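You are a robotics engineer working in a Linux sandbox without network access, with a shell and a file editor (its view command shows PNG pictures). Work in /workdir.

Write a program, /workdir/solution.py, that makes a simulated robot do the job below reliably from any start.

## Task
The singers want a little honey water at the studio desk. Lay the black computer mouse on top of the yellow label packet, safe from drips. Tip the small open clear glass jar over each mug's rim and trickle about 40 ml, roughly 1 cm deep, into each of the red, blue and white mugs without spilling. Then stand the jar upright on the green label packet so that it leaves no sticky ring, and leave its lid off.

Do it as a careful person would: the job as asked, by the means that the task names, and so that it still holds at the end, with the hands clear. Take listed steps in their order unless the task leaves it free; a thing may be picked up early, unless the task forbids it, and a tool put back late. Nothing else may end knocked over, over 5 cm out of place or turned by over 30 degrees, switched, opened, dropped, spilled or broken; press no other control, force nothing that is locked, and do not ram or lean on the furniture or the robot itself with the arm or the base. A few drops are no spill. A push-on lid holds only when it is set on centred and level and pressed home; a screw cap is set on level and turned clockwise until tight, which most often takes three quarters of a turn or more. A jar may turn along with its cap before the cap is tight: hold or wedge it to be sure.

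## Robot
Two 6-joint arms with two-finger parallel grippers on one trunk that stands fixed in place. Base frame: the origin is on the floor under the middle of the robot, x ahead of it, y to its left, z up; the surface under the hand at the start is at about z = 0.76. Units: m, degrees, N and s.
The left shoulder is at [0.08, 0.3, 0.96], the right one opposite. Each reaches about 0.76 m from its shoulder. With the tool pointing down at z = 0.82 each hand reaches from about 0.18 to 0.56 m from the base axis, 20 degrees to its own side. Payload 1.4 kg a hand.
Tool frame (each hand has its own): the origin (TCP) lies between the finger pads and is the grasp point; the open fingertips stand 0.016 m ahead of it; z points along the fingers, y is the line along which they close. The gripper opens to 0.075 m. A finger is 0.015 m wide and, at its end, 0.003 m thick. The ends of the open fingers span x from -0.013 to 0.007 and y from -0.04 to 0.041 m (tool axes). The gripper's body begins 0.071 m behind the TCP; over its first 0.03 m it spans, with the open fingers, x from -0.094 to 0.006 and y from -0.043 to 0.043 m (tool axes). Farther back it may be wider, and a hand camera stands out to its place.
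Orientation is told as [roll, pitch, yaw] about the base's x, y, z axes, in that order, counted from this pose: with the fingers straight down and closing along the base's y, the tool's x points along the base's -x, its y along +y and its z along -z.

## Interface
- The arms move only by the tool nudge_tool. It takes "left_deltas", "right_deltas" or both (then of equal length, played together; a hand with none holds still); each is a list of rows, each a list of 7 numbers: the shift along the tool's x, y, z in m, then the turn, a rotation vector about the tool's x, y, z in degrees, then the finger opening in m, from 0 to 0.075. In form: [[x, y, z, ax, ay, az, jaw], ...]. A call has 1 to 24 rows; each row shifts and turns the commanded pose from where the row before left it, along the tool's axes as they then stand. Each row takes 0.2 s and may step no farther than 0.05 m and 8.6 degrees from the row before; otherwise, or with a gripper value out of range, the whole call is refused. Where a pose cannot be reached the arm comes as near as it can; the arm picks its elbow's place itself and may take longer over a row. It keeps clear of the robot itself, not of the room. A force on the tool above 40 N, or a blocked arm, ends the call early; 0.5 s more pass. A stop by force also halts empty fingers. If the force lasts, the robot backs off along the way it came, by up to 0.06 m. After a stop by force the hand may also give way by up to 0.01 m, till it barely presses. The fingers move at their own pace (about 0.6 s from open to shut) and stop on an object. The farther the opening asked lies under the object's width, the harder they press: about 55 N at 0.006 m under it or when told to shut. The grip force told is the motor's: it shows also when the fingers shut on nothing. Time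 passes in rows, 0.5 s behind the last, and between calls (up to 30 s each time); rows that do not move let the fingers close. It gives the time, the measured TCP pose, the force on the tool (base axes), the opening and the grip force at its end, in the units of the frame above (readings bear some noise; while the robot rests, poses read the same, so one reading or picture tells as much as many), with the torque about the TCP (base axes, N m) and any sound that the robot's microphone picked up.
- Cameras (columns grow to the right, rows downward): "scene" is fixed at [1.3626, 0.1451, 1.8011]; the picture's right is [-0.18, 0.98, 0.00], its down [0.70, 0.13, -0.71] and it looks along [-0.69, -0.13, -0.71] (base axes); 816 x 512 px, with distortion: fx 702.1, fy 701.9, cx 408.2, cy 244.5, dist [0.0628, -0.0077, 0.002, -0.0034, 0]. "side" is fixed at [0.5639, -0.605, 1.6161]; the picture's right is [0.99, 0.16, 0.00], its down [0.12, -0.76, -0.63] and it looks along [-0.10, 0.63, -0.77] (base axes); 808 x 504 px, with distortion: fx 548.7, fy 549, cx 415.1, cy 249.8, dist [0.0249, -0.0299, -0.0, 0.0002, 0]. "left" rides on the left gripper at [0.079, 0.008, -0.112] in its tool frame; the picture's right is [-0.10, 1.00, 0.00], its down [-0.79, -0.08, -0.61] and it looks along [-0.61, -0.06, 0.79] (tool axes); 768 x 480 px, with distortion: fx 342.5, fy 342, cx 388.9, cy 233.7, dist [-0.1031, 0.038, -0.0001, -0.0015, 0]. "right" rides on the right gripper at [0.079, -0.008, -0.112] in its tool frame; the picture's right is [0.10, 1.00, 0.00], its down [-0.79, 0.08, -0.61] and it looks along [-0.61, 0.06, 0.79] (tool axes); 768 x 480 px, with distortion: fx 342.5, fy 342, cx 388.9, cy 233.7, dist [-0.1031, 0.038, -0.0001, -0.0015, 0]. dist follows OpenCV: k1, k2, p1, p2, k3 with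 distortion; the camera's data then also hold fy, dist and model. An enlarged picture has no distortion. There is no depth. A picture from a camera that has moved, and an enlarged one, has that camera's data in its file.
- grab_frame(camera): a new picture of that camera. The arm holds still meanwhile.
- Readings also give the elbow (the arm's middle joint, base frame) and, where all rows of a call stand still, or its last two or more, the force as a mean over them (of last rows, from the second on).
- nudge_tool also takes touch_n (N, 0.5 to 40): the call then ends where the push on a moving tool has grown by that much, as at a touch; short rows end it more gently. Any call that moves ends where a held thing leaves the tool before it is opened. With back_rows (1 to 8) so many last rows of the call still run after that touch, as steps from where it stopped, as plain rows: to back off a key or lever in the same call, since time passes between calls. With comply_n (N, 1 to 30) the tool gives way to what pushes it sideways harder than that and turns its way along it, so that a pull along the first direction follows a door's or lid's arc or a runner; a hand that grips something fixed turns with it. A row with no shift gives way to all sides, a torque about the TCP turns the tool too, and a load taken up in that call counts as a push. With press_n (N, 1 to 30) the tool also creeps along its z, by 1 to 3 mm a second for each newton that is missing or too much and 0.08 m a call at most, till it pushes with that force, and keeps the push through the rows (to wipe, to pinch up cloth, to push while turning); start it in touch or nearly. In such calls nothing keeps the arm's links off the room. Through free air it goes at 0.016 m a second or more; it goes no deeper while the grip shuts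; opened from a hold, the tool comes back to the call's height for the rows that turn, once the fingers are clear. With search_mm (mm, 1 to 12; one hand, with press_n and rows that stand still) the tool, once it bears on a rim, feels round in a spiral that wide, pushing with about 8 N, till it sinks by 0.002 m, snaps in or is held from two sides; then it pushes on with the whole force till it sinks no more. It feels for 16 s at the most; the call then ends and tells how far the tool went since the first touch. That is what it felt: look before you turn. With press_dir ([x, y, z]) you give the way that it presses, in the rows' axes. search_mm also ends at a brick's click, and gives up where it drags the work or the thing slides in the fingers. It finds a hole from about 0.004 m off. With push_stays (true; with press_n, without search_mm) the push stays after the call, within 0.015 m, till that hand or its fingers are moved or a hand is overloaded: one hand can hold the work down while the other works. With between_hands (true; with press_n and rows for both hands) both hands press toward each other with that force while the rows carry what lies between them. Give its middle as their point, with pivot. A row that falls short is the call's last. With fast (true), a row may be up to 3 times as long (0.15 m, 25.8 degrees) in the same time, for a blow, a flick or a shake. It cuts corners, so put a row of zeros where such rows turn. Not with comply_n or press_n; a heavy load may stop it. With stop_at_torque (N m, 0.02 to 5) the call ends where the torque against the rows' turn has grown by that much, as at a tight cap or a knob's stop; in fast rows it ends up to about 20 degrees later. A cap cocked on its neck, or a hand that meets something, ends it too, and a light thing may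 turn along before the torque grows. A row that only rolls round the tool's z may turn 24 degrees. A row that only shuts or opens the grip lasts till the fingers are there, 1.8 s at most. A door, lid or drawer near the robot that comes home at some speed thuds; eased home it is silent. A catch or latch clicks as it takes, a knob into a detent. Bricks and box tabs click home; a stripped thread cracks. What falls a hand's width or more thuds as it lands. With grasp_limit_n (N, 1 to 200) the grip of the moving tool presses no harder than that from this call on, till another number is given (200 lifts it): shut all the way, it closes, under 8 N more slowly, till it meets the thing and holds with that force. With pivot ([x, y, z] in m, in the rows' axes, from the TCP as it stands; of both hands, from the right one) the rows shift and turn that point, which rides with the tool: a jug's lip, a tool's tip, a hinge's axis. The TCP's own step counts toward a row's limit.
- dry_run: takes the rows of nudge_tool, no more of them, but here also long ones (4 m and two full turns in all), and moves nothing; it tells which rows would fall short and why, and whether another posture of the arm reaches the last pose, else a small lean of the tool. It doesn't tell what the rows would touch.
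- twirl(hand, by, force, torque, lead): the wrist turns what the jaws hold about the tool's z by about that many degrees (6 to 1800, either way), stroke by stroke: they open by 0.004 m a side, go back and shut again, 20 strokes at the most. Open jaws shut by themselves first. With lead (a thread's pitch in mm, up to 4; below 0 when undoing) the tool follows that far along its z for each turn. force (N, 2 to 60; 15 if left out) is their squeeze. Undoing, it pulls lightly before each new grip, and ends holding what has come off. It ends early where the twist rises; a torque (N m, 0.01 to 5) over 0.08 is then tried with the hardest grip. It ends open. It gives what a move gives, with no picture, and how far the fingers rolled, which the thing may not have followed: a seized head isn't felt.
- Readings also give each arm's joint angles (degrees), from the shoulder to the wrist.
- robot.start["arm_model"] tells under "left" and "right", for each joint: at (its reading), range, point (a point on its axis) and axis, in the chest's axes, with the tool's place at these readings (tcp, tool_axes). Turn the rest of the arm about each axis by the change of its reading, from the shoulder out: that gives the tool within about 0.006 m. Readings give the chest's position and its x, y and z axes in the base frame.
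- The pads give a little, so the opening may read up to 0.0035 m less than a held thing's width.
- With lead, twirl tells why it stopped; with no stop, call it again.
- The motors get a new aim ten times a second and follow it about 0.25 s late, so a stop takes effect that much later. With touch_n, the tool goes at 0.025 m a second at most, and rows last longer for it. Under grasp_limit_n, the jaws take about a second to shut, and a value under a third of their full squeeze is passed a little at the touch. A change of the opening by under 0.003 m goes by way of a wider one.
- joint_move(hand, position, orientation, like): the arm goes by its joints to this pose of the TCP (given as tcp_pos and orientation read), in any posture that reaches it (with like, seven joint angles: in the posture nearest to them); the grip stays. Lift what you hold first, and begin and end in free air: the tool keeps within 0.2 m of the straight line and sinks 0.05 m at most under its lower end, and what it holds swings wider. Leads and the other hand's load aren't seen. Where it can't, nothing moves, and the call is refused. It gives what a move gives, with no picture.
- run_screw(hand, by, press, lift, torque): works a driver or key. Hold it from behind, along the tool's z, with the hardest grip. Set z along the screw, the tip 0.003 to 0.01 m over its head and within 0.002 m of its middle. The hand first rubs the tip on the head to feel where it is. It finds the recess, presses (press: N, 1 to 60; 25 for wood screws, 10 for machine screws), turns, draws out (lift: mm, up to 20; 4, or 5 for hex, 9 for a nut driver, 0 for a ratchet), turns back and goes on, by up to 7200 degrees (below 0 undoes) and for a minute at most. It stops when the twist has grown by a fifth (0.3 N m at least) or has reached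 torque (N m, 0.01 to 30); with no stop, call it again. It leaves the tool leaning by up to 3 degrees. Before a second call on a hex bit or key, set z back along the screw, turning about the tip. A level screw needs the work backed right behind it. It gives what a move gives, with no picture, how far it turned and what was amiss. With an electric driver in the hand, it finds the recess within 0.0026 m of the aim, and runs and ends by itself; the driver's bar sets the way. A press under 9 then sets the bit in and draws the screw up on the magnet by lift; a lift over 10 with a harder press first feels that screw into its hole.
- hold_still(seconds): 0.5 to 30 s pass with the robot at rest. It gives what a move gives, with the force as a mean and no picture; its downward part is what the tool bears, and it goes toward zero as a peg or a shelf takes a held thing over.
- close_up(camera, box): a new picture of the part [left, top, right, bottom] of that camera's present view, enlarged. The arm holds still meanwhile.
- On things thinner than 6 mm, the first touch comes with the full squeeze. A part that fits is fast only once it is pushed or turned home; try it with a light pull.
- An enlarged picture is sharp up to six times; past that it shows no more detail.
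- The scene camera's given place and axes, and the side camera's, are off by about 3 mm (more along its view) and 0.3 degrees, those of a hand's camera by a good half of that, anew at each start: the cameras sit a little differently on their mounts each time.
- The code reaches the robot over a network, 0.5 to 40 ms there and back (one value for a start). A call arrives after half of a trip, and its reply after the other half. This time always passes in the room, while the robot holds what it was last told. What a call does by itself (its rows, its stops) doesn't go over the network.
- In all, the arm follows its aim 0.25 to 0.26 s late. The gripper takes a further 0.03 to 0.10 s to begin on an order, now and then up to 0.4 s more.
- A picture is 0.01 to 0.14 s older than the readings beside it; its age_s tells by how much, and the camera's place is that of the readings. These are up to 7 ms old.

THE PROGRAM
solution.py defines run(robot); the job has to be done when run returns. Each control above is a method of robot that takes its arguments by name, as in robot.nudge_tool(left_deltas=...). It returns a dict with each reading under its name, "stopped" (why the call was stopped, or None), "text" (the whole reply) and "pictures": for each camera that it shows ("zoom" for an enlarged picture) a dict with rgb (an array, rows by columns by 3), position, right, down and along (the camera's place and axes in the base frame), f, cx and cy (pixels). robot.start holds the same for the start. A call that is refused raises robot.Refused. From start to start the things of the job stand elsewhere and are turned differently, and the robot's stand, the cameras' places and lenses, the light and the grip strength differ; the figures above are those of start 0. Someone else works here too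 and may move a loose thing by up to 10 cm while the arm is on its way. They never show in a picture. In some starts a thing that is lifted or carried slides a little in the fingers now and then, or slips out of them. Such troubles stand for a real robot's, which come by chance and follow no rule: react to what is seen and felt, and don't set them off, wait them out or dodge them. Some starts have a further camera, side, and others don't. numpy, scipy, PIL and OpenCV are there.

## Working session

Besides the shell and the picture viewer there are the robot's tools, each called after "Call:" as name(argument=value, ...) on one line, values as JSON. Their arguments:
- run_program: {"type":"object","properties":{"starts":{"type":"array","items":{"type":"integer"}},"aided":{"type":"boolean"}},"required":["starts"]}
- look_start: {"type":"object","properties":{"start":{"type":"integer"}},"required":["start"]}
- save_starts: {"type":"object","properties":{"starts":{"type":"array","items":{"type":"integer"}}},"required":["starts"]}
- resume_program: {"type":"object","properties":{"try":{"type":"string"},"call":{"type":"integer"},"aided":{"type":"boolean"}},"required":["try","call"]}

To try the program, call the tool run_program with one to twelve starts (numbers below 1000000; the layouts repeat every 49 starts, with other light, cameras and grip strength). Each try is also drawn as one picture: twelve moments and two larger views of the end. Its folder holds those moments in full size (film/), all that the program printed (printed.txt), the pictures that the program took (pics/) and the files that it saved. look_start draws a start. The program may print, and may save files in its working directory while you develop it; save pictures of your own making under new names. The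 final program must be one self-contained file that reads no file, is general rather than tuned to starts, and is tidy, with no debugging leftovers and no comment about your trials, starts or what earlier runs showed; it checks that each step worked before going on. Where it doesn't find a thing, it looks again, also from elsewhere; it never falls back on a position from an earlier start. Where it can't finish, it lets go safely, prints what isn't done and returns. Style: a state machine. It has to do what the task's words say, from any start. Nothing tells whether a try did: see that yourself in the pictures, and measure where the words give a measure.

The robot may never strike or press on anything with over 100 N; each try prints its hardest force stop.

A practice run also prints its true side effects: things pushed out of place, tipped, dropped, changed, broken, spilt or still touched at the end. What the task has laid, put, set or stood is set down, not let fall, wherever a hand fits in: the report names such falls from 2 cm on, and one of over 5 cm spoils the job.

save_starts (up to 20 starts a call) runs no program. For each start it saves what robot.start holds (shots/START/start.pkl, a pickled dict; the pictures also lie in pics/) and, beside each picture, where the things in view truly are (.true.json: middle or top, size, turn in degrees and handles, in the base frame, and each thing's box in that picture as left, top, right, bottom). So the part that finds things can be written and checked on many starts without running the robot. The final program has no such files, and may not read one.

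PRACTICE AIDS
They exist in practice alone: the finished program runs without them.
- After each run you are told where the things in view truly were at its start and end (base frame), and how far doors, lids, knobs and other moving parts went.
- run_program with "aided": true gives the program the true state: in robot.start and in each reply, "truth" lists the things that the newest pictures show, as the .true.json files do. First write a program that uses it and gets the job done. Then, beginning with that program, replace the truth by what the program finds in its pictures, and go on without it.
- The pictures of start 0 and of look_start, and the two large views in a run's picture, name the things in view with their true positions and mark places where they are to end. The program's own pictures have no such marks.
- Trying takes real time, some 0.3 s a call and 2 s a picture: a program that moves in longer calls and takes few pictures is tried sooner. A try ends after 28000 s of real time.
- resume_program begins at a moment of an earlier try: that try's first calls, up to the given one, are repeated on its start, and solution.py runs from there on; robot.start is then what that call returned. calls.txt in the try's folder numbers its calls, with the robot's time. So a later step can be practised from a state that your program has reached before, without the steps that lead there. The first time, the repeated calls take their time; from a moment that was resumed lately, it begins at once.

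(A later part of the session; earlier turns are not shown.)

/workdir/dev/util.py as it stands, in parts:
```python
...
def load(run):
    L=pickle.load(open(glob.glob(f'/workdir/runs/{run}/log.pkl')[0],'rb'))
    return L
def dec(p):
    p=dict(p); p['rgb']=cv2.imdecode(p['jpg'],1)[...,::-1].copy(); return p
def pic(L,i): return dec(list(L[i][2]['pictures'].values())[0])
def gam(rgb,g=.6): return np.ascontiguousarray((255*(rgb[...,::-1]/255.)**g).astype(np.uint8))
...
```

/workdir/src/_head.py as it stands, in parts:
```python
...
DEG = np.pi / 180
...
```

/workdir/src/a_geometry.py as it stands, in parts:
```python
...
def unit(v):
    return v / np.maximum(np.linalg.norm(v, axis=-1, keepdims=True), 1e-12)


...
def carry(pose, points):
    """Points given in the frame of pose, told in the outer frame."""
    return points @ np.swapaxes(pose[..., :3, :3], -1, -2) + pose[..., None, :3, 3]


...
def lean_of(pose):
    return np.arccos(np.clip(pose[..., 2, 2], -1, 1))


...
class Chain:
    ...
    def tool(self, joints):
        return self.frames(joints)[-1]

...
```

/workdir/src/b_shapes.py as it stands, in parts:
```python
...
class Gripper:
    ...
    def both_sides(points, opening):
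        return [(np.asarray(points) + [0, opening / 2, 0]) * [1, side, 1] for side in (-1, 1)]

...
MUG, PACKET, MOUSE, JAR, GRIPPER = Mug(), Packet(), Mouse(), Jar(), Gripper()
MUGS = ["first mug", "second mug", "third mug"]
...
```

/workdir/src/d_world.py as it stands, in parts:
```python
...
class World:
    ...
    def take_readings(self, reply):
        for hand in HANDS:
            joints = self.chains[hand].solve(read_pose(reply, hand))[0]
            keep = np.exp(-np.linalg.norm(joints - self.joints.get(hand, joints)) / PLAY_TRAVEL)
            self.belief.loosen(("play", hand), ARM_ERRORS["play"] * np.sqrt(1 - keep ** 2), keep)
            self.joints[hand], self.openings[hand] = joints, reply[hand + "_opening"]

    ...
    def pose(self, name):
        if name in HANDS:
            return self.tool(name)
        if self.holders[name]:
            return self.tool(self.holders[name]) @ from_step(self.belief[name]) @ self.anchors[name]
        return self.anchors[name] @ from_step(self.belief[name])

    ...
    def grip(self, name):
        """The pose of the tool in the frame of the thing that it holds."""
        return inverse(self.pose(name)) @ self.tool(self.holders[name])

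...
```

```bash
cd /workdir && cat dev/mk.sh dev/rec.py dev/j1.py dev/p.sh dev/tr.py dev/ed.py; ls dev runs | head -120
```

```text
#!/bin/bash
cd /workdir; LC_ALL=C; cat src/*.py dev/rec.py "$@" > solution.py; python3 -c "import ast;ast.parse(open('solution.py').read())"
import pickle,time
class Rec:
    def __init__(s,robot):
        s._r=robot; s.start=robot.start; s.Refused=robot.Refused; s.log=[('start',{},s._strip(robot.start))]
    def _strip(s,r):
        r=dict(r)
        r['pictures']={c:{**{k:v for k,v in p.items() if k!='rgb'},'jpg':cv2.imencode('.jpg',p['rgb'][...,::-1],[1,97,cv2.IMWRITE_JPEG_SAMPLING_FACTOR,cv2.IMWRITE_JPEG_SAMPLING_FACTOR_444])[1]} for c,p in (r.get('pictures') or {}).items()}
        return r
    def __getattr__(s,n):
        f=getattr(s._r,n)
        def g(**k):
            t=time.time(); r=f(**k); q=s._strip(r); q['wall']=time.time()-t; s.log.append((n,k,q)); return r
        return g
    def save(s): pickle.dump(s.log,open('log.pkl','wb'))
def run(robot):
    robot=Rec(robot)
    try: main(robot)
    finally: robot.save(); print(' '*3000)
import copy
AB=dict(zip(SHAPES,'1 2 3 g y m j'.split()))
def main(robot):
    np.set_printoptions(precision=1,suppress=True,linewidth=190)
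    job=Job(robot); w=job.world; N=lambda:len(robot.log)-1
    def snap(): robot.log[-1][2].setdefault('w',copy.deepcopy({k:(v.__dict__ if k=='belief' else v) for k,v in w.__dict__.items() if k not in('lenses','chains') and not callable(v)}))
    def wrap_(o,n,after=None,before=None):
        f=getattr(o,n)
        def g(*a,**k):
            if before: before(*a,**k)
            r=f(*a,**k)
            if after: after(r,*a,**k)
            return r
        setattr(o,n,g)
    def err():
        o=''
        for n,t in(('jar','honey jar'),('mouse','computer mouse')):
            if n in w.anchors and w.holders[n]:
                o+=' lean %.1f'%(lean_of(w.pose(n))/DEG)
                for x in robot.log[-1][2].get('truth') or []:
                    if x['name']==t: o+=f" true {x['tilt']} {(carry(w.pose(n),np.array([[0,0,SHAPES[n].height/2]]))[0]-x['centre'])*1000}"
        return o
    for s in 'rise survey decide take pour set_down recover give_up'.split():
        wrap_(job,s,before=lambda s=s:print('==',s,N(),job.hand,job.name,job.round))
    def obs(r,v,names):
        print(' ',N(),robot.log[-1][0][0],v.camera[:2],' '.join(f'{AB[k]}:{x*100:.0f}' for k,x in r.items()),err())
    wrap_(w,'observe',obs,lambda *a:snap())
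    def g(n): G=w.grip(n); return f'{G[:3,3]*1000} dip {np.arcsin(-G[2,2])/DEG:.1f}'
    wrap_(w,'follow_slide',lambda r,v:print(' ',N(),'slide',v.camera,r,g('jar'),err()),lambda *a:snap())
    wrap_(w,'search',lambda r,v,n,c:print(' ',N(),'search',v.camera,AB[n],[(int(s*100),*[int(x*1000) for x in p[:3,3]]) for s,p in r]),lambda *a:snap())
    for h,a in job.arms.items():
        def rep(_,poses,weight=None,h=h):
            r=robot.log[-1][2]; e=to_step(inverse(poses[-1])@w.tool(h))
            print(N(),h[0].upper(),r['time'],(poses[-1][:3,3]*1000).astype(int),'e',(w.tool(h)-poses[-1])[:3,3]*1000,'%.1f'%(np.linalg.norm(e[3:])/DEG),'o%.1f'%(r[h+'_opening']*1000),'F%.0f'%np.linalg.norm(r[h+'_ft_force']),r.get('sound') or '')
        wrap_(a,'follow',rep)
    wrap_(job.planner,'mouse_grip',lambda r:print('plan mouse %.1f'%r[0],r[1],r[2] is not None and np.arcsin([-r[2][2,2],r[2][2,1],r[2][1,1]])/DEG))
    wrap_(job.planner,'jar_grip',lambda r,*a:print('plan jar %.1f'%r[0],r[1],r[2][2,3]*1000,r[3]))
    job.run(); print(job.served)
#!/bin/bash
sed "s/'//g;s/array(//g;s/  */ /g;s/\. / /g;s/\[ /[/g;s/: /:/g" /workdir/runs/$1/printed.txt | grep -v '^ *$'
from lib import *
L=load(sys.argv[1]); a,b=map(int,sys.argv[2:4]); nm=sys.argv[4] if len(sys.argv)>4 else 'honey jar'
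for i in range(a,b+1):
    n,k,r=L[i]; print(i,n,[(t['centre'],t['tilt'],t['yaw']) for t in r.get('truth') or [] if t['name']==nm],r.get('stopped') and r['text'][:600].replace('\n','; ') or '', [r.get(h+'_grasp_force') for h in HANDS] if n[0]=='n' else '')
def sub(f,a,b,c=1):
    f='/workdir/'+f; s=open(f).read(); assert a in s,(f,a); open(f,'w').write(s.replace(a,b,c))
def span(f,a,z,b):
    f='/workdir/'+f; s=open(f).read(); i=s.index(a); j=s.index(z,i) if z else len(s); open(f,'w').write(s[:i]+b+s[j:])
dev:
base.py
col.py
e1.py
e2.py
e3.py
e4.py
e5.py
e6.py
e7.py
ed.py
flow.py
j1.py
lib.py
mk.sh
montage.py
p.sh
proj.py
rec.py
shape.py
shape2.py
shape3.py
shape4.py
t1.py
t10.py
t2.py
t3.py
t4.py
t5.py
t5b.py
t6.py
t7.py
t8.py
t9.py
tab.py
tab2.py
tr.py
util.py
v1.py
v10.py
v2.py
v3.py
v4.py
v5.py
v6.py
v7.py
v8.py
v9.py

runs:
003_start5
004_start1
004_start14
004_start18
005_start20
005_start8
006_start0
007_start0
008_start0
008_start147
008_start196
008_start245
008_start49
008_start98
009_start0
009_start147
009_start196
009_start245
009_start49
009_start98
010_start0
010_start147
010_start196
010_start245
010_start49
010_start98
011_start0
011_start2
011_start3
011_start7
012_start1
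012_start12
012_start13
012_start15
012_start17
012_start19
012_start22
012_start28
012_start35
012_start49
012_start5
012_start8
```

```bash
cd /workdir && cat dev/lib.py dev/util.py; cat dev/v6.py; dev/p.sh 012_start1 | cut -c1-150 | sed -n '40,200p'
```

```text
import sys,os,time
os.environ['OPENBLAS_NUM_THREADS']='1'
sys.path.insert(0,'/workdir/dev')
from util import *; from montage import montage
for _f in sorted(glob.glob('/workdir/src/*.py')): exec(compile(open(_f).read(),_f,'exec'))
np.set_printoptions(precision=2,suppress=True,linewidth=190)
def tpose(tr,n):
    t=tr[n.split()[0]]; return shift(*t['xy'],t['foot_top_z'][0])@spin(Z,t['yaw']*DEG)
def overlay(w,v,sup=None):
    im=gam(v.rgb)
    for s in w.sightings(v,list(w.anchors)+[h for h in HANDS if h==v.camera]):
        dots(im,s.pixels,(0,255,0) if not sup or sup.get(s.name,1)>(SHAPES[s.name].least_support if s.name in SHAPES else .5) else (0,0,255),1.2)
        if sup and s.name in sup: cv2.putText(im,'%.2f'%sup[s.name],tuple(int(x) for x in s.pixels.mean(0)),0,.6,(255,0,255),2)
    return im
import pickle,cv2,numpy as np,glob,json
def load(run):
    L=pickle.load(open(glob.glob(f'/workdir/runs/{run}/log.pkl')[0],'rb'))
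    return L
def dec(p):
    p=dict(p); p['rgb']=cv2.imdecode(p['jpg'],1)[...,::-1].copy(); return p
def pic(L,i): return dec(list(L[i][2]['pictures'].values())[0])
def gam(rgb,g=.6): return np.ascontiguousarray((255*(rgb[...,::-1]/255.)**g).astype(np.uint8))
def poly(im,uv,col=(0,255,0),closed=True):
    uv=np.asarray(uv); 
    if np.all(np.isfinite(uv)) and np.abs(uv).max()<1e5: cv2.polylines(im,[np.round(uv*16).astype(np.int32)],closed,col,1,cv2.LINE_AA,4)
def dots(im,uv,col=(0,255,0),r=1):
    for u in uv:
        if np.all(np.isfinite(u)) and np.abs(u).max()<1e4: cv2.circle(im,(int(round(u[0]*16)),int(round(u[1]*16))),int(r*16),col,-1,cv2.LINE_AA,4)
def truth(s):
    T={}
    for f in sorted(glob.glob(f'/workdir/shots/{s}/pics/*.true.json'),key=lambda f:'scene' not in f):
        for t in json.load(open(f))['things']:
            if 'size' in t: T.setdefault((t['name'],tuple(t['centre'])),t)
    return named(list(T.values()))
def named(T):
    g=lambda n:[t for t in T if t['name']==n]
    o={'mouse':g('computer mouse')[0],'jar':g('honey jar')[0]}
    o.update(zip(['yellow','green'],g('label packet'))); o.update(zip(['red','blue','white'],g('mug')))
    if g('lid'): o['lid']=g('lid')[0]
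    for k,t in o.items():
        c=np.array(t['centre'][:2]); a=np.radians(t['yaw'])
        if k in('red','blue','white'): c=c-0.019*np.array([np.cos(a),np.sin(a)])
        t['xy']=c
    return o
from lib import *
def unroll(v,T,r=.0335,half=1.35):
    near=bearing(inverse(T)[:3,3]); z,a=np.meshgrid(np.arange(.07,-.002,-.0002),near+np.linspace(-half,half,240),indexing='ij')
    im=gam(sample(v.rgb,v.project(carry(T,np.stack([r*np.cos(a),r*np.sin(a),z],-1).reshape(-1,3))).reshape(*z.shape,2)),.7)
    for k in range(0,70,5): y=int((70-k)*5); cv2.line(im,(0,y),(10 if k%10 else 20,y),(0,255,0)); cv2.line(im,(230 if k%10 else 220,y),(240,y),(0,255,0)); k%10 or cv2.putText(im,str(k),(22,y+4),0,.4,(0,255,0))
    return im
if __name__=='__main__':
  rows=[]
  for ss in((98,49),(0,245)):
    ims=[]
    for s in ss:
      L=load(f'008_start{s}')
      for i in [i for i,(n,k,r) in enumerate(L) if n=='close_up' and k['camera']=='right'][:4]:
        v=View('side',pic(L,i)); d=L[i][2]['dbg']
        st=dict(L[0][2]); st['pictures']={c:dec(p) for c,p in st['pictures'].items()}; w=World(st); w.mounts['side']=d['eye']; w.put('jar',d['poses']['jar'],[1e-3,1e-3,4e-3,.02,.02,1e-4])
        w.hidden=lambda v,p,o=None:~v.covers(v.project(carry(inverse(w.eye('side')),p))); w.observe(v)
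        ims.append(unroll(v,inverse(w.eye('side'))@w.pose('jar')))
    rows.append(np.hstack(ims))
  cv2.imwrite('out/m1.png',np.vstack(rows))
 30 g le 1:73 y:98 m:92 2:70 3:79 j:75 
31 L 53.2 [580 95 776] e [-0.8 0.7 0.5] 0.5 o64.4 F2 
32 L 54.5 [580 96 777] e [-0.5 -1.6 0.7] 0.1 o64.4 F4 
33 L 58.5 [574 95 902] e [2.2 -1.9 5.7] 1.2 o64.4 F4 
== decide 33 left mouse []
== set_down 33 left mouse []
34 L 63.9 [438 95 902] e [-3 0.1 -2.4] 0.5 o63.9 F6 
 35 g le g:98 3:90 y:100 lean 0.6 true 1 [-15.9 -0.5 2.5]
36 L 66.2 [436 94 853] e [-0.8 0 1.8] 0.2 o63.9 F1 
 37 g le g:98 y:94 3:87 lean 0.2 true 1 [-16.1 -1 1.6]
38 L 68.3 [437 92 810] e [-0.4 -0.3 -0.9] 0.3 o63.9 F1 
 39 g le g:99 y:97 3:96 lean 0.1 true 1 [-16.9 -0.8 1.8]
40 L 70.8 [437 92 794] e [1 -1 3.8] 0.8 o63.9 F4 
41 L 72.1 [437 92 793] e [2 0.5 3.8] 0.8 o63.9 F6 
42 L 73.5 [439 92 796] e [-3.8 1.9 -9.2] 1.2 o75.1 F2 
43 L 75.6 [409 80 828] e [-1.4 0.1 -4 ] 0.5 o75.1 F2 
44 L 78.4 [408 80 902] e [-1.7 0.1 -1.3] 0.2 o75.1 F3 
 45 g le g:98 3:82 1:89 m:98 
== survey 45 left mouse []
47 L 85.2 [272 552 1000] e [-1.1 -1.1 3.7] 0.5 o75.1 F2 
 48 g le 
49 R 86.2 [272 -552 1000] e [-0.1 -1 0.3] 0.2 o75.1 F2 
 50 g ri 
 51 c sc m:75 
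 52 c sc j:94 
== decide 52 left mouse []
plan jar 1.0 right 45.939238480985345 3
== take 52 right jar [red, blue, white]
53 L 89.0 [272 552 1000] e [-0.1 0.9 -1.3] 0.2 o75.1 F1 
54 R 94.0 [337 -121 1000] e [-2.6 -0.2 -1.1] 0.3 o75.1 F1 
 55 g ri 1:89 3:93 g:97 j:84 2:96 m:93 
57 R 97.7 [355 -127 924] e [2.4 0.3 1.5] 0.2 o75.1 F3 
 58 g ri 3:78 g:94 1:85 j:87 m:73 
59 R 100.4 [356 -127 876] e [-2.5 -0.8 -1.1] 0.4 o75.1 F3 
 60 g ri g:94 3:87 j:78 1:93 
61 R 102.9 [355 -128 827] e [-0.3 -0.2 0.7] 0.2 o75.1 F4 
 62 g ri g:92 j:91 3:67 y:82 
63 R 105.0 [366 -113 816] e [2.2 0.7 1.3] 0.7 o75.1 F4 
 64 g ri g:93 j:89 3:75 y:94 
65 R 107.0 [378 -97 805] e [0.6 2.3 2.2] 0.3 o75.1 F4 
 66 g ri g:78 3:75 j:84 
 67 c sc g:100 
68 R 109.5 [379 -95 807] e [0.5 -0.2 0.2] 0.2 o67.5 F3 
69 R 110.9 [380 -95 808] e [0.9 0.4 1.1] 0.2 o67.5 F3 
70 R 114.8 [381 -95 933] e [-0.1 0.7 -1.6] 0.4 o67.5 F7 
 71 slide scene False [-0.8 -1 48 ] dip 28.7 lean 0.3 true 0 [-12.2 -0.9 0.7]
 72 slide right False [-0.8 -1 48 ] dip 28.7 lean 0.3 true 0 [-12.2 -0.9 0.7]
== decide 72 right jar [red, blue, white]
== pour 72 right jar [red, blue, white]
73 R 120.1 [637 65 932] e [-0.7 0.5 0.7] 0.5 o67.1 F13 
 74 g ri 3:81 lean 0.8 true 3 [-10 0.4 -0.9]
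 75 slide scene False [-0.8 -1 48 ] dip 28.7 lean 0.8 true 3 [-10 0.4 -0.9]
 76 slide right False [-0.8 -1 48 ] dip 28.7 lean 0.8 true 3 [-10 0.4 -0.9]
77 R 124.4 [631 82 931] e [-0.3 0.9 7.8] 0.6 o67.1 F7 
 78 g ri 3:94 lean 26.2 true 26 [-9.9 0.3 -1.9]
79 R 127.3 [629 91 922] e [0.3 -0.7 1.5] 0.4 o67.1 F2 
 80 g ri 3:88 lean 52.9 true 52 [-11.3 0.2 -0.8]
 81 slide scene True [-0.8 -1 48 ] dip 33.0 lean 51.8 true 52 [-11.2 0.1 -0.7]
 82 slide right False [-0.8 -1 48 ] dip 33.0 lean 51.8 true 52 [-11.2 0.1 -0.7]
POUR:the jar slid in the fingers
== recover 82 right jar [red, blue, white]
83 R 131.2 [627 84 935] e [0.7 -0.2 -3.4] 0.2 o67.1 F13 
84 R 133.2 [636 64 925] e [-1.5 -1.3 -5.8] 0.8 o67.1 F5 
85 R 134.3 [634 63 934] e [0.6 0.3 0.4] 0.5 o67.1 F6 
== survey 85 right jar [red, blue, white]
87 R 141.8 [329 -621 990] e [2.2 -3 5.2] 0.6 o67.1 F5 
 88 g ri lean 0.5 true 2 [-11.1 -1.7 2.3]
89 L 142.9 [272 552 1000] e [0.1 -0.4 -0.6] 0.3 o75.1 F3 
 90 g le lean 0.6 true 2 [-11 -2.6 2.3]
 91 c sc m:74 lean 0.6 true 2 [-11 -2.6 2.3]
== decide 91 right jar [red, blue, white]
== pour 91 right jar [red, blue, white]
93 R 150.6 [626 58 932] e [-2.5 3.7 6.2] 0.8 o67.1 F19 
 94 g ri 3:87 lean 0.8 true 4 [-9.9 -0.5 3.8]
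 95 slide scene False [-0.8 -1 48 ] dip 33.0 lean 0.8 true 4 [-9.9 -0.5 3.8]
 96 slide right True [-0.8 -1 54.6] dip 33.0 lean 0.8 true 4 [-9.8 -0.4 -2.8]
== pour 96 right jar [red, blue, white]
97 R 153.4 [626 57 939] e [0.1 0.3 -1.3] 0.3 o67.1 F11 
 98 g ri 3:91 lean 0.3 true 3 [-9.3 -1 -2.2]
 99 slide scene True [-0.8 -1 54.6] dip 37.0 lean 3.9 true 3 [-8.9 -0.8 -2.1]
 100 slide right False [-0.8 -1 54.6] dip 37.0 lean 3.9 true 3 [-8.9 -0.8 -2.1]
== pour 100 right jar [red, blue, white]
101 R 156.5 [626 57 939] e [0.9 -1.4 11.7] 1.6 o67.1 F9 
 102 g ri lean 1.6 true 3 [1.3 5 26.7]
 103 c sc 3:88 lean 1.6 true 3 [1.4 5.7 26.8]
 104 slide scene False [-0.8 -1 54.6] dip 37.0 lean 1.6 true 1 [-1.6 2.7 15.8]
 105 slide right False [-0.8 -1 54.6] dip 37.0 lean 1.6 true 1 [-1.6 3.7 16.8]
106 R 161.2 [626 75 937] e [-1.9 -2.1 -5.8] 0.8 o67.1 F13 
 107 g ri 3:92 lean 26.1 true 26 [-6.5 1.2 -2.1]
108 R 164.1 [629 85 925] e [3.5 -0.6 -1.8] 0.6 o67.1 F4 
 109 g ri 3:89 lean 52.2 true 52 [-9.9 0.7 -1.5]
 110 slide scene False [-0.8 -1 54.6] dip 37.0 lean 52.2 true 52 [-9.9 0.7 -1.5]
 111 slide right False [-0.8 -1 54.6] dip 37.0 lean 52.2 true 52 [-9.9 0.7 -1.5]
112 R 167.1 [629 85 925] e [-1.9 -0.7 -9.2] 1.3 o67.1 F5 
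 113 g ri 3:92 lean 52.4 true 52 [-11.2 0.6 -1.8]
114 R 168.5 [629 85 925] e [-0.9 -0.9 0.9] 0.2 o67.1 F17 
 115 g ri 3:90 lean 52.3 true 52 [-10.7 0.9 -1 ]
116 R 170.9 [630 84 916] e [0.9 -0.3 2.5] 0.2 o67.1 F14 
117 R 172.8 [627 79 934] e [0.6 0.2 9.3] 1.2 o67.1 F12 
118 R 175.4 [626 57 939] e [1 1.2 12.1] 1.4 o67.1 F7 
 119 slide scene False [-0.8 -1 54.6] dip 37.0 lean 1.4 true 3 [-2.5 5.5 4.2]
 120 slide right False [-0.8 -1 54.6] dip 37.0 lean 1.4 true 3 [-2.5 5.5 4.2]
== decide 120 right jar [red, blue, white]
== pour 120 right jar [red, blue, white]
121 R 180.5 [648 -260 939] e [-1.7 -2.1 -12.2] 2.0 o67.1 F13 
 122 g ri 3:87 g:96 1:95 lean 1.9 true 1 [-10.9 -4.5 2.9]
 123 slide scene False [-0.8 -1 54.6] dip 37.0 lean 1.9 true 1 [-9.9 -4.5 3.9]
 124 slide right False [-0.8 -1 54.6] dip 37.0 lean 1.9 true 1 [-9.9 -4.5 3.9]
125 R 185.3 [653 -277 936] e [-0.6 4 -2.7] 0.4 o67.1 F6 
 126 g ri 3:86 1:85 g:95 lean 29.9 true 29 [-11 -4.2 2.9]
127 R 188.5 [654 -282 923] e [-1.9 3.8 -1.9] 0.6 o67.1 F1 
 128 g ri 1:73 g:90 lean 59.4 true 59 [-10.8 -4.1 1 ]
 129 slide scene False [-0.8 -1 54.6] dip 37.0 lean 59.4 true 59 [-10.8 -4.1 1 ]
 130 slide right False [-0.8 -1 54.6] dip 37.0 lean 59.4 true 59 [-10.8 -4.1 1 ]
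131 R 191.6 [654 -282 923] e [0.4 -1.3 -0.9] 0.4 o67.1 F3 
 132 g ri 1:69 g:91 lean 60.2 true 60 [-10.1 -3.8 0.4]
133 R 194.1 [653 -279 911] e [-1.4 0.1 -2.2] 0.3 o67.1 F1 
134 R 196.1 [654 -281 931] e [0.7 1.2 -6.9] 0.7 o67.1 F6 
135 R 198.6 [648 -261 939] e [0.7 -1.4 1.7] 0.4 o67.1 F8 
 136 slide scene False [-0.8 -1 54.6] dip 37.0 lean 0.3 true 2 [-12.4 -1.9 -1.3]
 137 slide right True [-2 -2.5 57.4] dip 37.0 lean 0.3 true 2 [-10.7 -1 -4 ]
== decide 137 right jar [red, blue, white]
== pour 137 right jar [red, blue, white]
138 R 202.6 [505 -363 942] e [-0.1 -0.9 -1.8] 0.4 o67.1 F5 
 139 g ri 3:82 g:95 1:72 lean 0.4 true 2 [-11.4 -5.3 0.3]
 140 c sc 2:92 lean 0.4 true 2 [-11.3 -5.2 0.3]
 141 slide scene False [-2 -2.5 57.4] dip 37.0 lean 0.4 true 2 [-11.3 -5.2 0.3]
 142 slide right False [-2 -2.5 57.4] dip 37.0 lean 0.4 true 2 [-11.3 -5.2 0.3]
143 R 207.7 [507 -380 937] e [2 2.4 0.8] 0.4 o67.1 F2 
 144 g ri g:96 2:72 3:74 1:77 lean 34.0 true 33 [-9.2 -5.7 0.7]
145 R 210.8 [507 -382 921] e [-3.4 1.1 -5.4] 0.7 o67.1 F1 
 146 g ri 2:86 lean 67.5 true 67 [-8.9 -6.2 -1 ]
 147 slide scene False [-2 -2.5 57.4] dip 37.0 lean 67.5 true 67 [-7.9 -6.2 -1 ]
 148 slide right False [-2 -2.5 57.4] dip 37.0 lean 67.5 true 67 [-7.9 -6.2 -1 ]
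149 R 213.7 [507 -382 921] e [-1.9 0.2 -3.7] 0.6 o67.1 F5 
 150 g ri 2:90 lean 67.9 true 67 [-7.8 -5.9 -1.9]
151 R 215.1 [507 -382 921] e [0.6 -1 3.3] 0.5 o67.1 F5 
 152 g ri 2:85 lean 67.8 true 67 [-7.9 -5.9 -2.2]
153 R 216.4 [507 -382 921] e [1.1 0.3 2.6] 0.6 o67.1 F2 
 154 g ri 2:82 lean 67.7 true 67 [-7.3 -5.4 -2.2]
155 R 218.8 [506 -376 925] e [-2.4 -0 -2.1] 0.7 o67.1 F1 
156 R 220.7 [507 -383 930] e [-0.9 -0.5 0.5] 0.3 o67.1 F4 
157 R 223.3 [505 -363 942] e [-0.4 0.2 0.7] 0.2 o67.1 F4 
 158 slide scene False [-2 -2.5 57.4] dip 37.0 lean 0.2 true 2 [-10.5 -2.1 -3.3]
 159 slide right False [-2 -2.5 57.4] dip 37.0 lean 0.2 true 2 [-10.5 -2.1 -3.3]
== decide 159 right jar [red, blue, white]
== set_down 159 right jar [red, blue, white]
160 R 228.6 [579 -74 942] e [1.3 3.3 2.2] 0.3 o67.1 F2 
 161 g ri m:95 lean 0.4 true 2 [-10.8 1.7 -3.7]
 162 c sc g:100 lean 0.4 true 2 [-10.8 1.7 -3.7]
 163 slide scene False [-2 -2.5 57.4] dip 37.0 lean 0.4 true 2 [-10.8 1.7 -3.7]
 164 slide right False [-2 -2.5 57.4] dip 37.0 lean 0.4 true 2 [-10.8 1.7 -3.7]
165 R 232.2 [579 -72 896] e [-0.7 -1.8 1.5] 0.4 o67.1 F1 
 166 g ri m:100 lean 0.6 true 5 [-11.4 5.4 -3 ]
 167 c sc g:100 lean 0.6 true 5 [-11.4 5.4 -3 ]
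168 R 234.2 [579 -74 850] e [-1.3 -2.4 -2.9] 0.6 o67.1 F2 
 169 g ri g:97 m:92 lean 0.5 true 4 [-10.8 -0.7 -2.7]
170 R 235.6 [579 -74 850] e [1.5 -0.5 0.8] 0.4 o67.1 F2 
 171 g ri g:98 m:96 lean 0.3 true 5 [-10.8 -0.1 -2.3]
172 R 236.9 [579 -74 850] e [-0.5 1 -0.5] 0.2 o67.1 F1 
 173 g ri g:98 m:100 lean 0.1 true 5 [-10.7 -0.6 -1.9]
```

```bash
cd /workdir && ls runs/012_start1 runs/012_start1/film; ls runs/012_start1/pics | tail -20; dev/p.sh 012_start1 | cut -c1-150 | sed -n '200,240p'; cat runs/012_start1/*.txt | grep -i -m5 spil
```

```text
runs/012_start1:
calls.txt
film
film.png
log.pkl
pics
printed.txt
solution.py

runs/012_start1/film:
00_0s.png
01_22s.png
02_35s.png
03_55s.png
04_78s.png
05_100s.png
06_115s.png
07_140s.png
08_165s.png
09_196s.png
10_219s.png
11_255s.png
196_right.json
196_right.png
198_right.json
198_right.png
200_right.json
200_right.png
201_zoom.json
201_zoom.png
202_right.json
202_right.png
209_right.json
209_right.png
211_right.json
211_right.png
213_left.json
213_left.png
214_zoom.json
214_zoom.png
215_zoom.json
215_zoom.png
 173 g ri g:98 m:100 lean 0.1 true 5 [-10.7 -0.6 -1.9]
 174 slide scene True [-2 -2.5 57.4] dip 41.7 lean 4.7 true 5 [-10.2 -0.1 -1.6]
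 175 slide right True [-0.3 -0.3 55.2] dip 41.7 lean 4.7 true 5 [-12.1 -2.3 0.3]
176 R 240.8 [581 -72 832] e [0.9 -1.2 2.7] 0.6 o67.1 F7 
177 R 242.1 [581 -72 831] e [1.6 0.3 3.7] 0.3 o67.1 F5 
178 R 243.6 [582 -72 835] e [0.1 -0.1 -0.1] 0.1 o75.1 F5 
179 R 245.6 [560 -97 865] e [-1.5 0.1 -5.4] 0.8 o75.1 F6 
180 R 247.5 [559 -97 902] e [0.3 0.5 0.5] 0.5 o75.1 F2 
 181 g ri j:88 m:98 3:96 
== survey 181 right jar []
182 R 253.4 [272 -552 1000] e [0.3 0.5 0.6] 0.4 o75.1 F2 
 183 g ri 
184 L 254.4 [272 552 1000] e [0.6 1.5 1.7] 0.3 o75.1 F4 
 185 g le 
 186 c sc m:82 
 187 c sc j:94 
== decide 187 right jar []
The job is done.
{red:np.float64(39.748851725352), blue:np.float64(38.66543051580027), white:np.float64(40.42279512842102)}
```

```bash
cd /workdir && cat dev/montage.py; cat > dev/v11.py <<'E'
from lib import *
run=sys.argv[1]; L=load(run); idx=list(map(int,sys.argv[2:]))
ims=[]
for i in idx:
    im=gam(pic(L,i)['rgb'],.8); im=cv2.resize(im,(int(im.shape[1]*400/im.shape[0]),400)); cv2.putText(im,str(i),(5,20),0,.7,(0,255,255),2); ims.append(im)
W=max(i.shape[1] for i in ims); ims=[np.pad(i,((0,0),(0,W-i.shape[1]),(0,0))) for i in ims]
c=3 if W>500 else 4
while len(ims)%c: ims.append(np.zeros_like(ims[0]))
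cv2.imwrite('/workdir/out/m1.png',np.vstack([np.hstack(ims[k:k+c]) for k in range(0,len(ims),c)]))
E
python3 dev/v11.py 012_start1 110 119 123 129 136 141 147 158
```

```text
import sys,cv2,numpy as np
def montage(files,out,cols=3,w=640,labels=None):
    ims=[]
    for i,f in enumerate(files):
        im=cv2.imread(f) if isinstance(f,str) else f
        if im is None: im=np.zeros((400,640,3),np.uint8)
        h=int(round(w*0.625))
        s=min(w/im.shape[1],h/im.shape[0])
        r=cv2.resize(im,None,fx=s,fy=s,interpolation=cv2.INTER_AREA if s<1 else cv2.INTER_CUBIC)[:h,:w]
        c=np.zeros((h,w,3),np.uint8); c[:r.shape[0],:r.shape[1]]=r
        t=labels[i] if labels else (f[-30:] if isinstance(f,str) else str(i))
        cv2.putText(c,str(t),(4,16),0,0.5,(0,255,255),1)
        ims.append(c)
    while len(ims)%cols: ims.append(np.zeros_like(ims[0]))
    cv2.imwrite(out,np.vstack([np.hstack(ims[i:i+cols]) for i in range(0,len(ims),cols)]))
if __name__=='__main__':
    montage(sys.argv[4:],sys.argv[1],int(sys.argv[2]),int(sys.argv[3]))
```

View /workdir/out/m1.png

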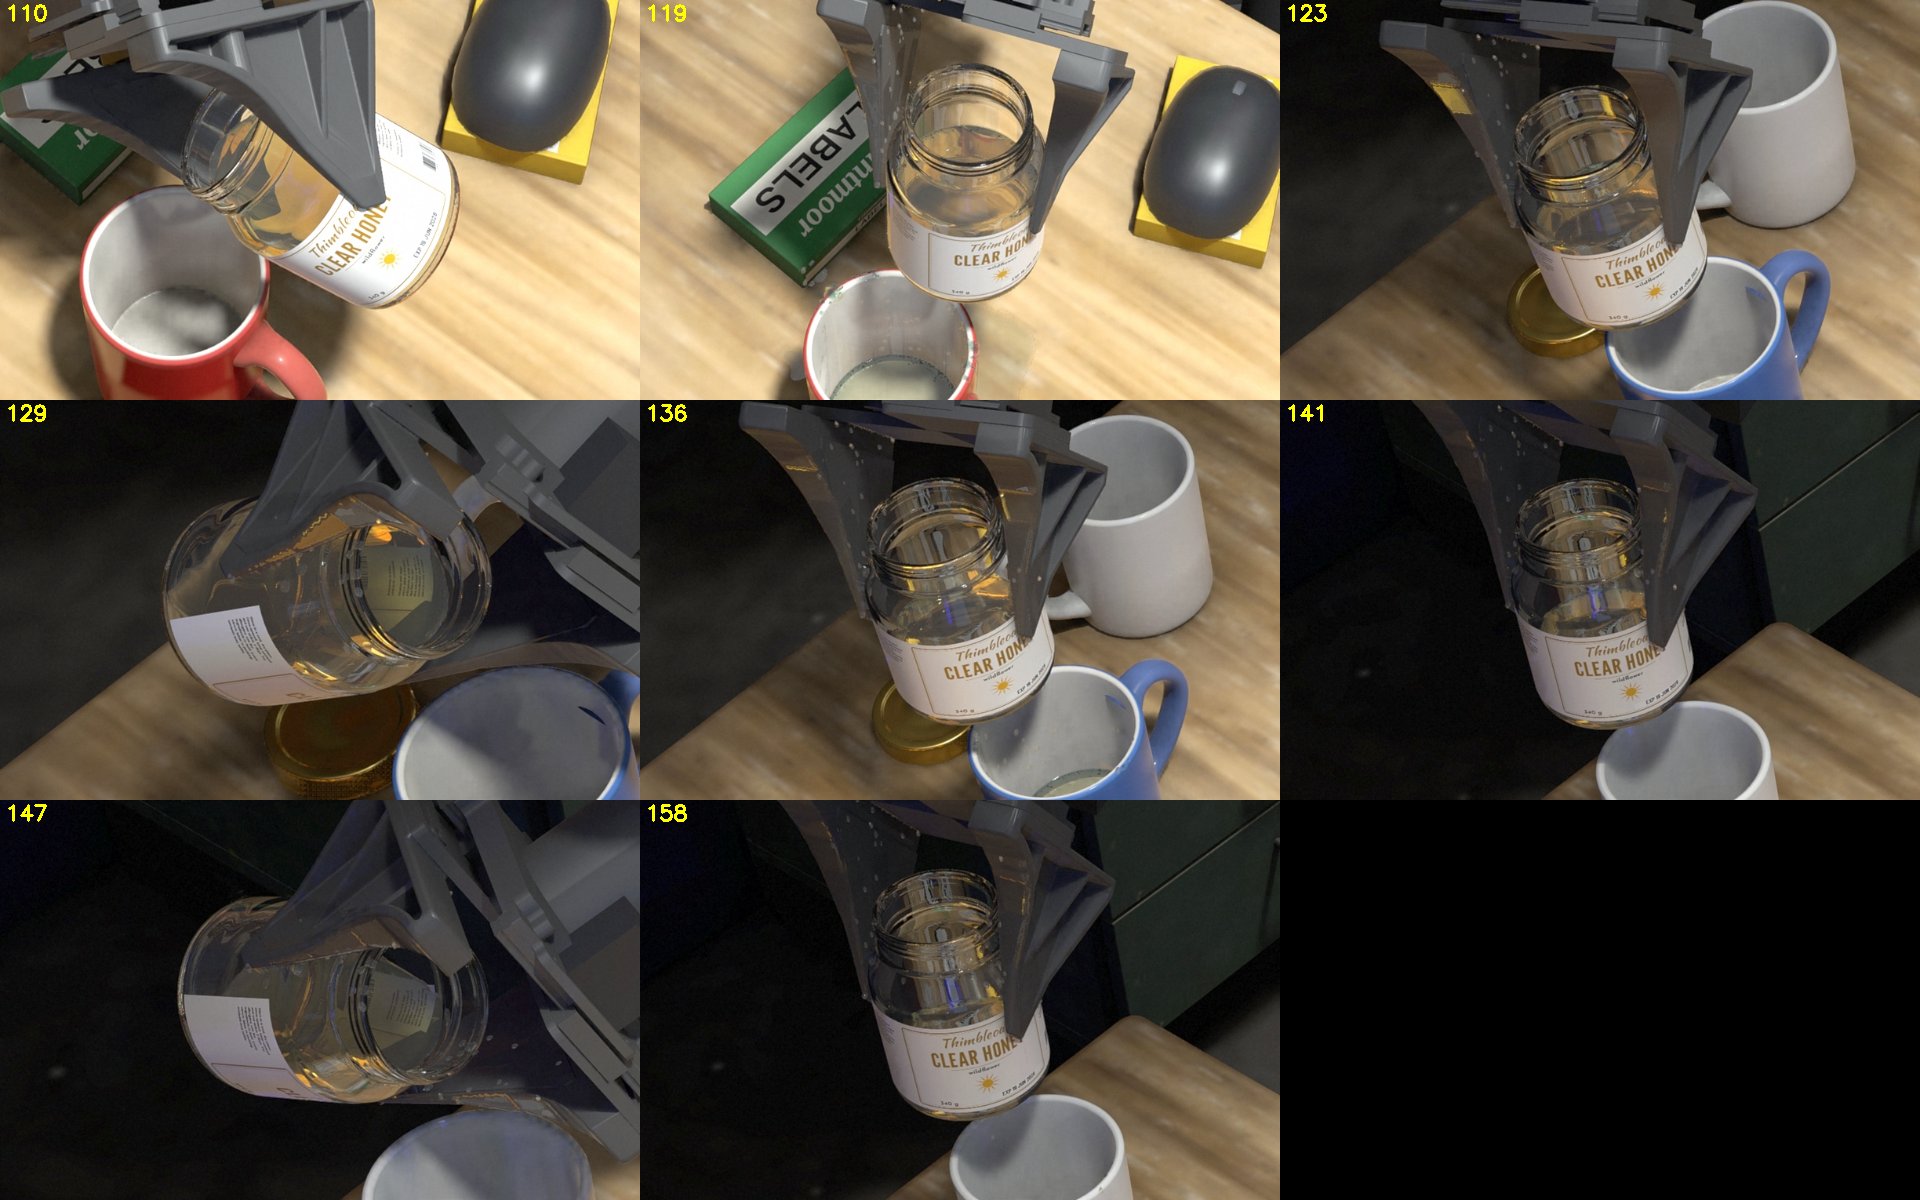

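View /workdir/runs/012_start1/film/11_255s.png

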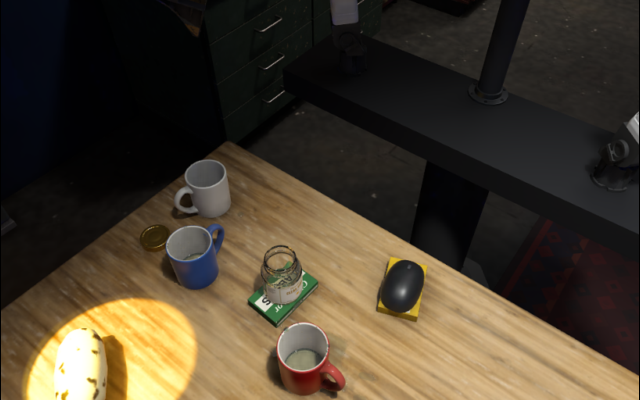

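```bash
cd /workdir && cat >> dev/lib.py <<'E'
def world_at(L,i):
    st=dict(L[0][2]); st['pictures']={c:dec(p) for c,p in st['pictures'].items()}; w=World(st)
    import copy
    d=copy.deepcopy(L[i][2]['w']); b=d.pop('belief'); w.__dict__.update(d); w.belief.__dict__.update(b); return w
E
cat > dev/t11.py <<'E'
from lib import *
def fine(op):
    f=[np.linspace(a,b,30) for rib in GRIPPER.ribs for a,b in zip(rib,rib[1:])]
    return np.vstack(GRIPPER.both_sides(np.vstack(f),op))
for run in sys.argv[1:]:
    L=load(run)
    for i,(n,k,r) in enumerate(L):
        if n=='nudge_tool' and i+2<len(L) and 'w' in L[i-1][2] and L[i+1][0]==n and L[i+2][0]==n and L[i-1][2]['w']['holders'].get('jar') and 'jar' in L[i-1][2]['w']['anchors']:
            w=world_at(L,i-1); h=w.holders['jar']
            if lean_of(w.pose('jar'))<40*DEG: continue
            l0=lean_of(w.pose('jar')); w.take_readings(r); J=w.pose('jar'); T=w.tool(h); G=w.grip('jar')
            if lean_of(J)<l0: continue
            d=unit(np.r_[-J[2,:2],0]); lip=carry(J,(d*JAR.lip_radius+[0,0,JAR.height])[None])[0]
            fw=np.arcsin(d@unit(np.r_[G[:2,2],0]))/DEG
            P=carry(T,fine(.07))-lip; out=unit(np.r_[J[:2,2],0]); side=np.cross([0,0,1],out)
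            z=np.linspace(0,.06,30); S=np.sqrt(2*z/9.8)[:,None]*0.25*out-z[:,None]*[0,0,1]
            dist=np.linalg.norm(P[:,None]-S,axis=2); a,b=np.unravel_index(dist.argmin(),dist.shape)
            m=min(MUGS,key=lambda m:np.linalg.norm(w.pose(m)[:2,3]-lip[:2])); o=lip-w.pose(m)[:3,3]
            print(run,i,'z %.0f dip %.0f fw %.0f lean %.1f->%.1f'%(G[2,3]*1e3,np.arcsin(-G[2,2])/DEG,fw,l0/DEG,lean_of(J)/DEG),'clear %.1f at drop %.0f'%(dist.min()*1e3,z[b]*1e3),'lip',np.array([o@out,o@side,o[2]-MUG.height])*1e3)
E
python3 dev/t11.py $(ls runs | grep '^01[12]')
```

```text
Traceback (most recent call last):
  File "/workdir/dev/t11.py", line 6, in <module>
    L=load(run)
  File "/workdir/dev/util.py", line 3, in load
    L=pickle.load(open(glob.glob(f'/workdir/runs/{run}/log.pkl')[0],'rb'))
EOFError: Ran out of input
```

```bash
cd /workdir && ls -la runs/01[12]*/log.pkl; df -h /workdir | tail -1; python3 dev/t11.py $(find runs -name log.pkl -size +1k | grep '01[12]_' | cut -d/ -f2 | sort)
```

```text
-rw-r--r-- 1 agent agent    914685 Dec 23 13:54 runs/011_start0/log.pkl
-rw-r--r-- 1 agent agent    954086 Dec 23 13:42 runs/011_start2/log.pkl
-rw-r--r-- 1 agent agent    899729 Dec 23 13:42 runs/011_start3/log.pkl
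-rw-r--r-- 1 agent agent    954024 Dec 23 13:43 runs/011_start7/log.pkl
-rw-r--r-- 1 agent agent  28524176 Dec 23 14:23 runs/012_start1/log.pkl
-rw-r--r-- 1 agent agent  24387066 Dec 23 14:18 runs/012_start12/log.pkl
-rw-r--r-- 1 agent agent  21972156 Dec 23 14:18 runs/012_start13/log.pkl
-rw-r--r-- 1 agent agent 197182002 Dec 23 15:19 runs/012_start15/log.pkl
-rw-r--r-- 1 agent agent  36719057 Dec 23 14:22 runs/012_start17/log.pkl
-rw-r--r-- 1 agent agent  34101617 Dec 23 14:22 runs/012_start19/log.pkl
-rw-r--r-- 1 agent agent 163211349 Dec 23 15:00 runs/012_start22/log.pkl
-rw-r--r-- 1 agent agent  26489358 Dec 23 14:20 runs/012_start28/log.pkl
-rw-r--r-- 1 agent agent  30812602 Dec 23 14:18 runs/012_start35/log.pkl
-rw-r--r-- 1 agent agent  22223999 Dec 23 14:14 runs/012_start49/log.pkl
-rw-r--r-- 1 agent agent  19024340 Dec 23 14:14 runs/012_start5/log.pkl
-rw-r--r-- 1 agent agent  25412825 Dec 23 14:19 runs/012_start8/log.pkl
/dev/vda        252G  4.9G   77G   7% /Traceback (most recent call last):
  File "/workdir/dev/t11.py", line 6, in <module>
    L=load(run)
  File "/workdir/dev/util.py", line 3, in load
    L=pickle.load(open(glob.glob(f'/workdir/runs/{run}/log.pkl')[0],'rb'))
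EOFError: Ran out of input
```

```bash
cd /workdir && python3 dev/t11.py $(ls runs | grep '^012')
```

```text
012_start1 116 z 55 dip 37 fw 9 lean 52.3->70.9 clear 8.0 at drop 12 lip [ -2.74 -15.35  52.71]
012_start1 133 z 55 dip 37 fw 15 lean 60.4->78.6 clear 13.1 at drop 12 lip [-4.5   1.8  36.33]
012_start1 155 z 57 dip 37 fw 16 lean 67.7->87.7 clear 15.2 at drop 12 lip [-4.2   2.58 42.72]
012_start12 107 z 46 dip 29 fw 15 lean 52.4->70.5 clear 23.0 at drop 8 lip [-3.05 -0.61 50.59]
012_start12 124 z 46 dip 29 fw 15 lean 59.7->77.9 clear 24.0 at drop 0 lip [-3.03  0.06 37.66]
012_start12 141 z 46 dip 29 fw 15 lean 67.4->86.8 clear 23.9 at drop 0 lip [-5.08  2.68 37.52]
012_start13 87 z 46 dip 29 fw 15 lean 52.2->71.1 clear 23.8 at drop 8 lip [-4.22  0.08 49.15]
012_start13 108 z 46 dip 29 fw 15 lean 60.1->78.8 clear 24.0 at drop 0 lip [-7.98  0.94 43.34]
012_start13 125 z 46 dip 29 fw 15 lean 68.0->87.6 clear 24.2 at drop 0 lip [-7.11  2.   41.42]
012_start17 144 z 57 dip 22 fw 8 lean 52.4->70.9 clear 18.9 at drop 8 lip [ -5.92 -18.11  50.18]
012_start17 214 z 46 dip 29 fw 15 lean 59.9->78.8 clear 24.9 at drop 0 lip [-3.5   0.24 40.47]
012_start17 229 z 46 dip 29 fw 16 lean 68.1->87.6 clear 25.0 at drop 0 lip [-3.63  2.27 40.59]
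012_start19 162 z 60 dip 22 fw 9 lean 52.6->71.0 clear 16.7 at drop 8 lip [ -1.26 -15.53  54.89]
012_start19 179 z 60 dip 22 fw 16 lean 60.6->78.8 clear 19.9 at drop 0 lip [-4.54  0.62 33.8 ]
012_start19 199 z 60 dip 22 fw 15 lean 67.8->87.4 clear 19.8 at drop 0 lip [-4.87  3.77 36.66]
012_start28 111 z 53 dip 25 fw 9 lean 52.3->70.7 clear 19.4 at drop 10 lip [-0.59 17.52 51.07]
012_start28 126 z 53 dip 25 fw 15 lean 59.3->78.3 clear 22.8 at drop 0 lip [-2.29 -1.24 37.63]
012_start28 150 z 53 dip 25 fw 16 lean 67.5->87.1 clear 23.0 at drop 0 lip [-2.16  3.55 35.21]
012_start35 151 z 55 dip 24 fw 15 lean 52.0->71.1 clear 21.6 at drop 6 lip [-2.5  -0.41 54.26]
012_start35 170 z 55 dip 24 fw 9 lean 60.1->79.2 clear 19.3 at drop 8 lip [ 0.21 15.98 42.83]
012_start35 187 z 55 dip 24 fw 15 lean 68.3->88.5 clear 21.6 at drop 0 lip [-4.87  0.87 38.56]
012_start49 83 z 45 dip 29 fw 15 lean 52.1->71.2 clear 23.2 at drop 8 lip [-3.34  0.43 51.97]
012_start49 97 z 45 dip 29 fw 15 lean 60.4->79.4 clear 24.1 at drop 0 lip [-3.62  0.85 39.36]
012_start49 113 z 45 dip 29 fw 15 lean 68.5->88.2 clear 24.1 at drop 0 lip [-3.46  3.18 39.89]
012_start5 83 z 55 dip 25 fw 16 lean 53.0->70.9 clear 20.8 at drop 6 lip [-4.82  8.5  43.62]
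012_start5 101 z 55 dip 25 fw 15 lean 60.1->79.0 clear 18.4 at drop 8 lip [-4.17  0.43 41.03]
012_start5 116 z 55 dip 25 fw 15 lean 68.0->88.5 clear 19.2 at drop 0 lip [-2.71 -0.38 40.42]
012_start8 92 z 51 dip 29 fw 16 lean 52.4->71.2 clear 20.1 at drop 8 lip [-2.21 -8.9  43.08]
012_start8 109 z 51 dip 29 fw 15 lean 60.5->79.4 clear 20.7 at drop 8 lip [-3.88  1.44 35.56]
012_start8 131 z 51 dip 33 fw 15 lean 68.7->88.6 clear 16.2 at drop 12 lip [-5.06  0.29 43.49]
```

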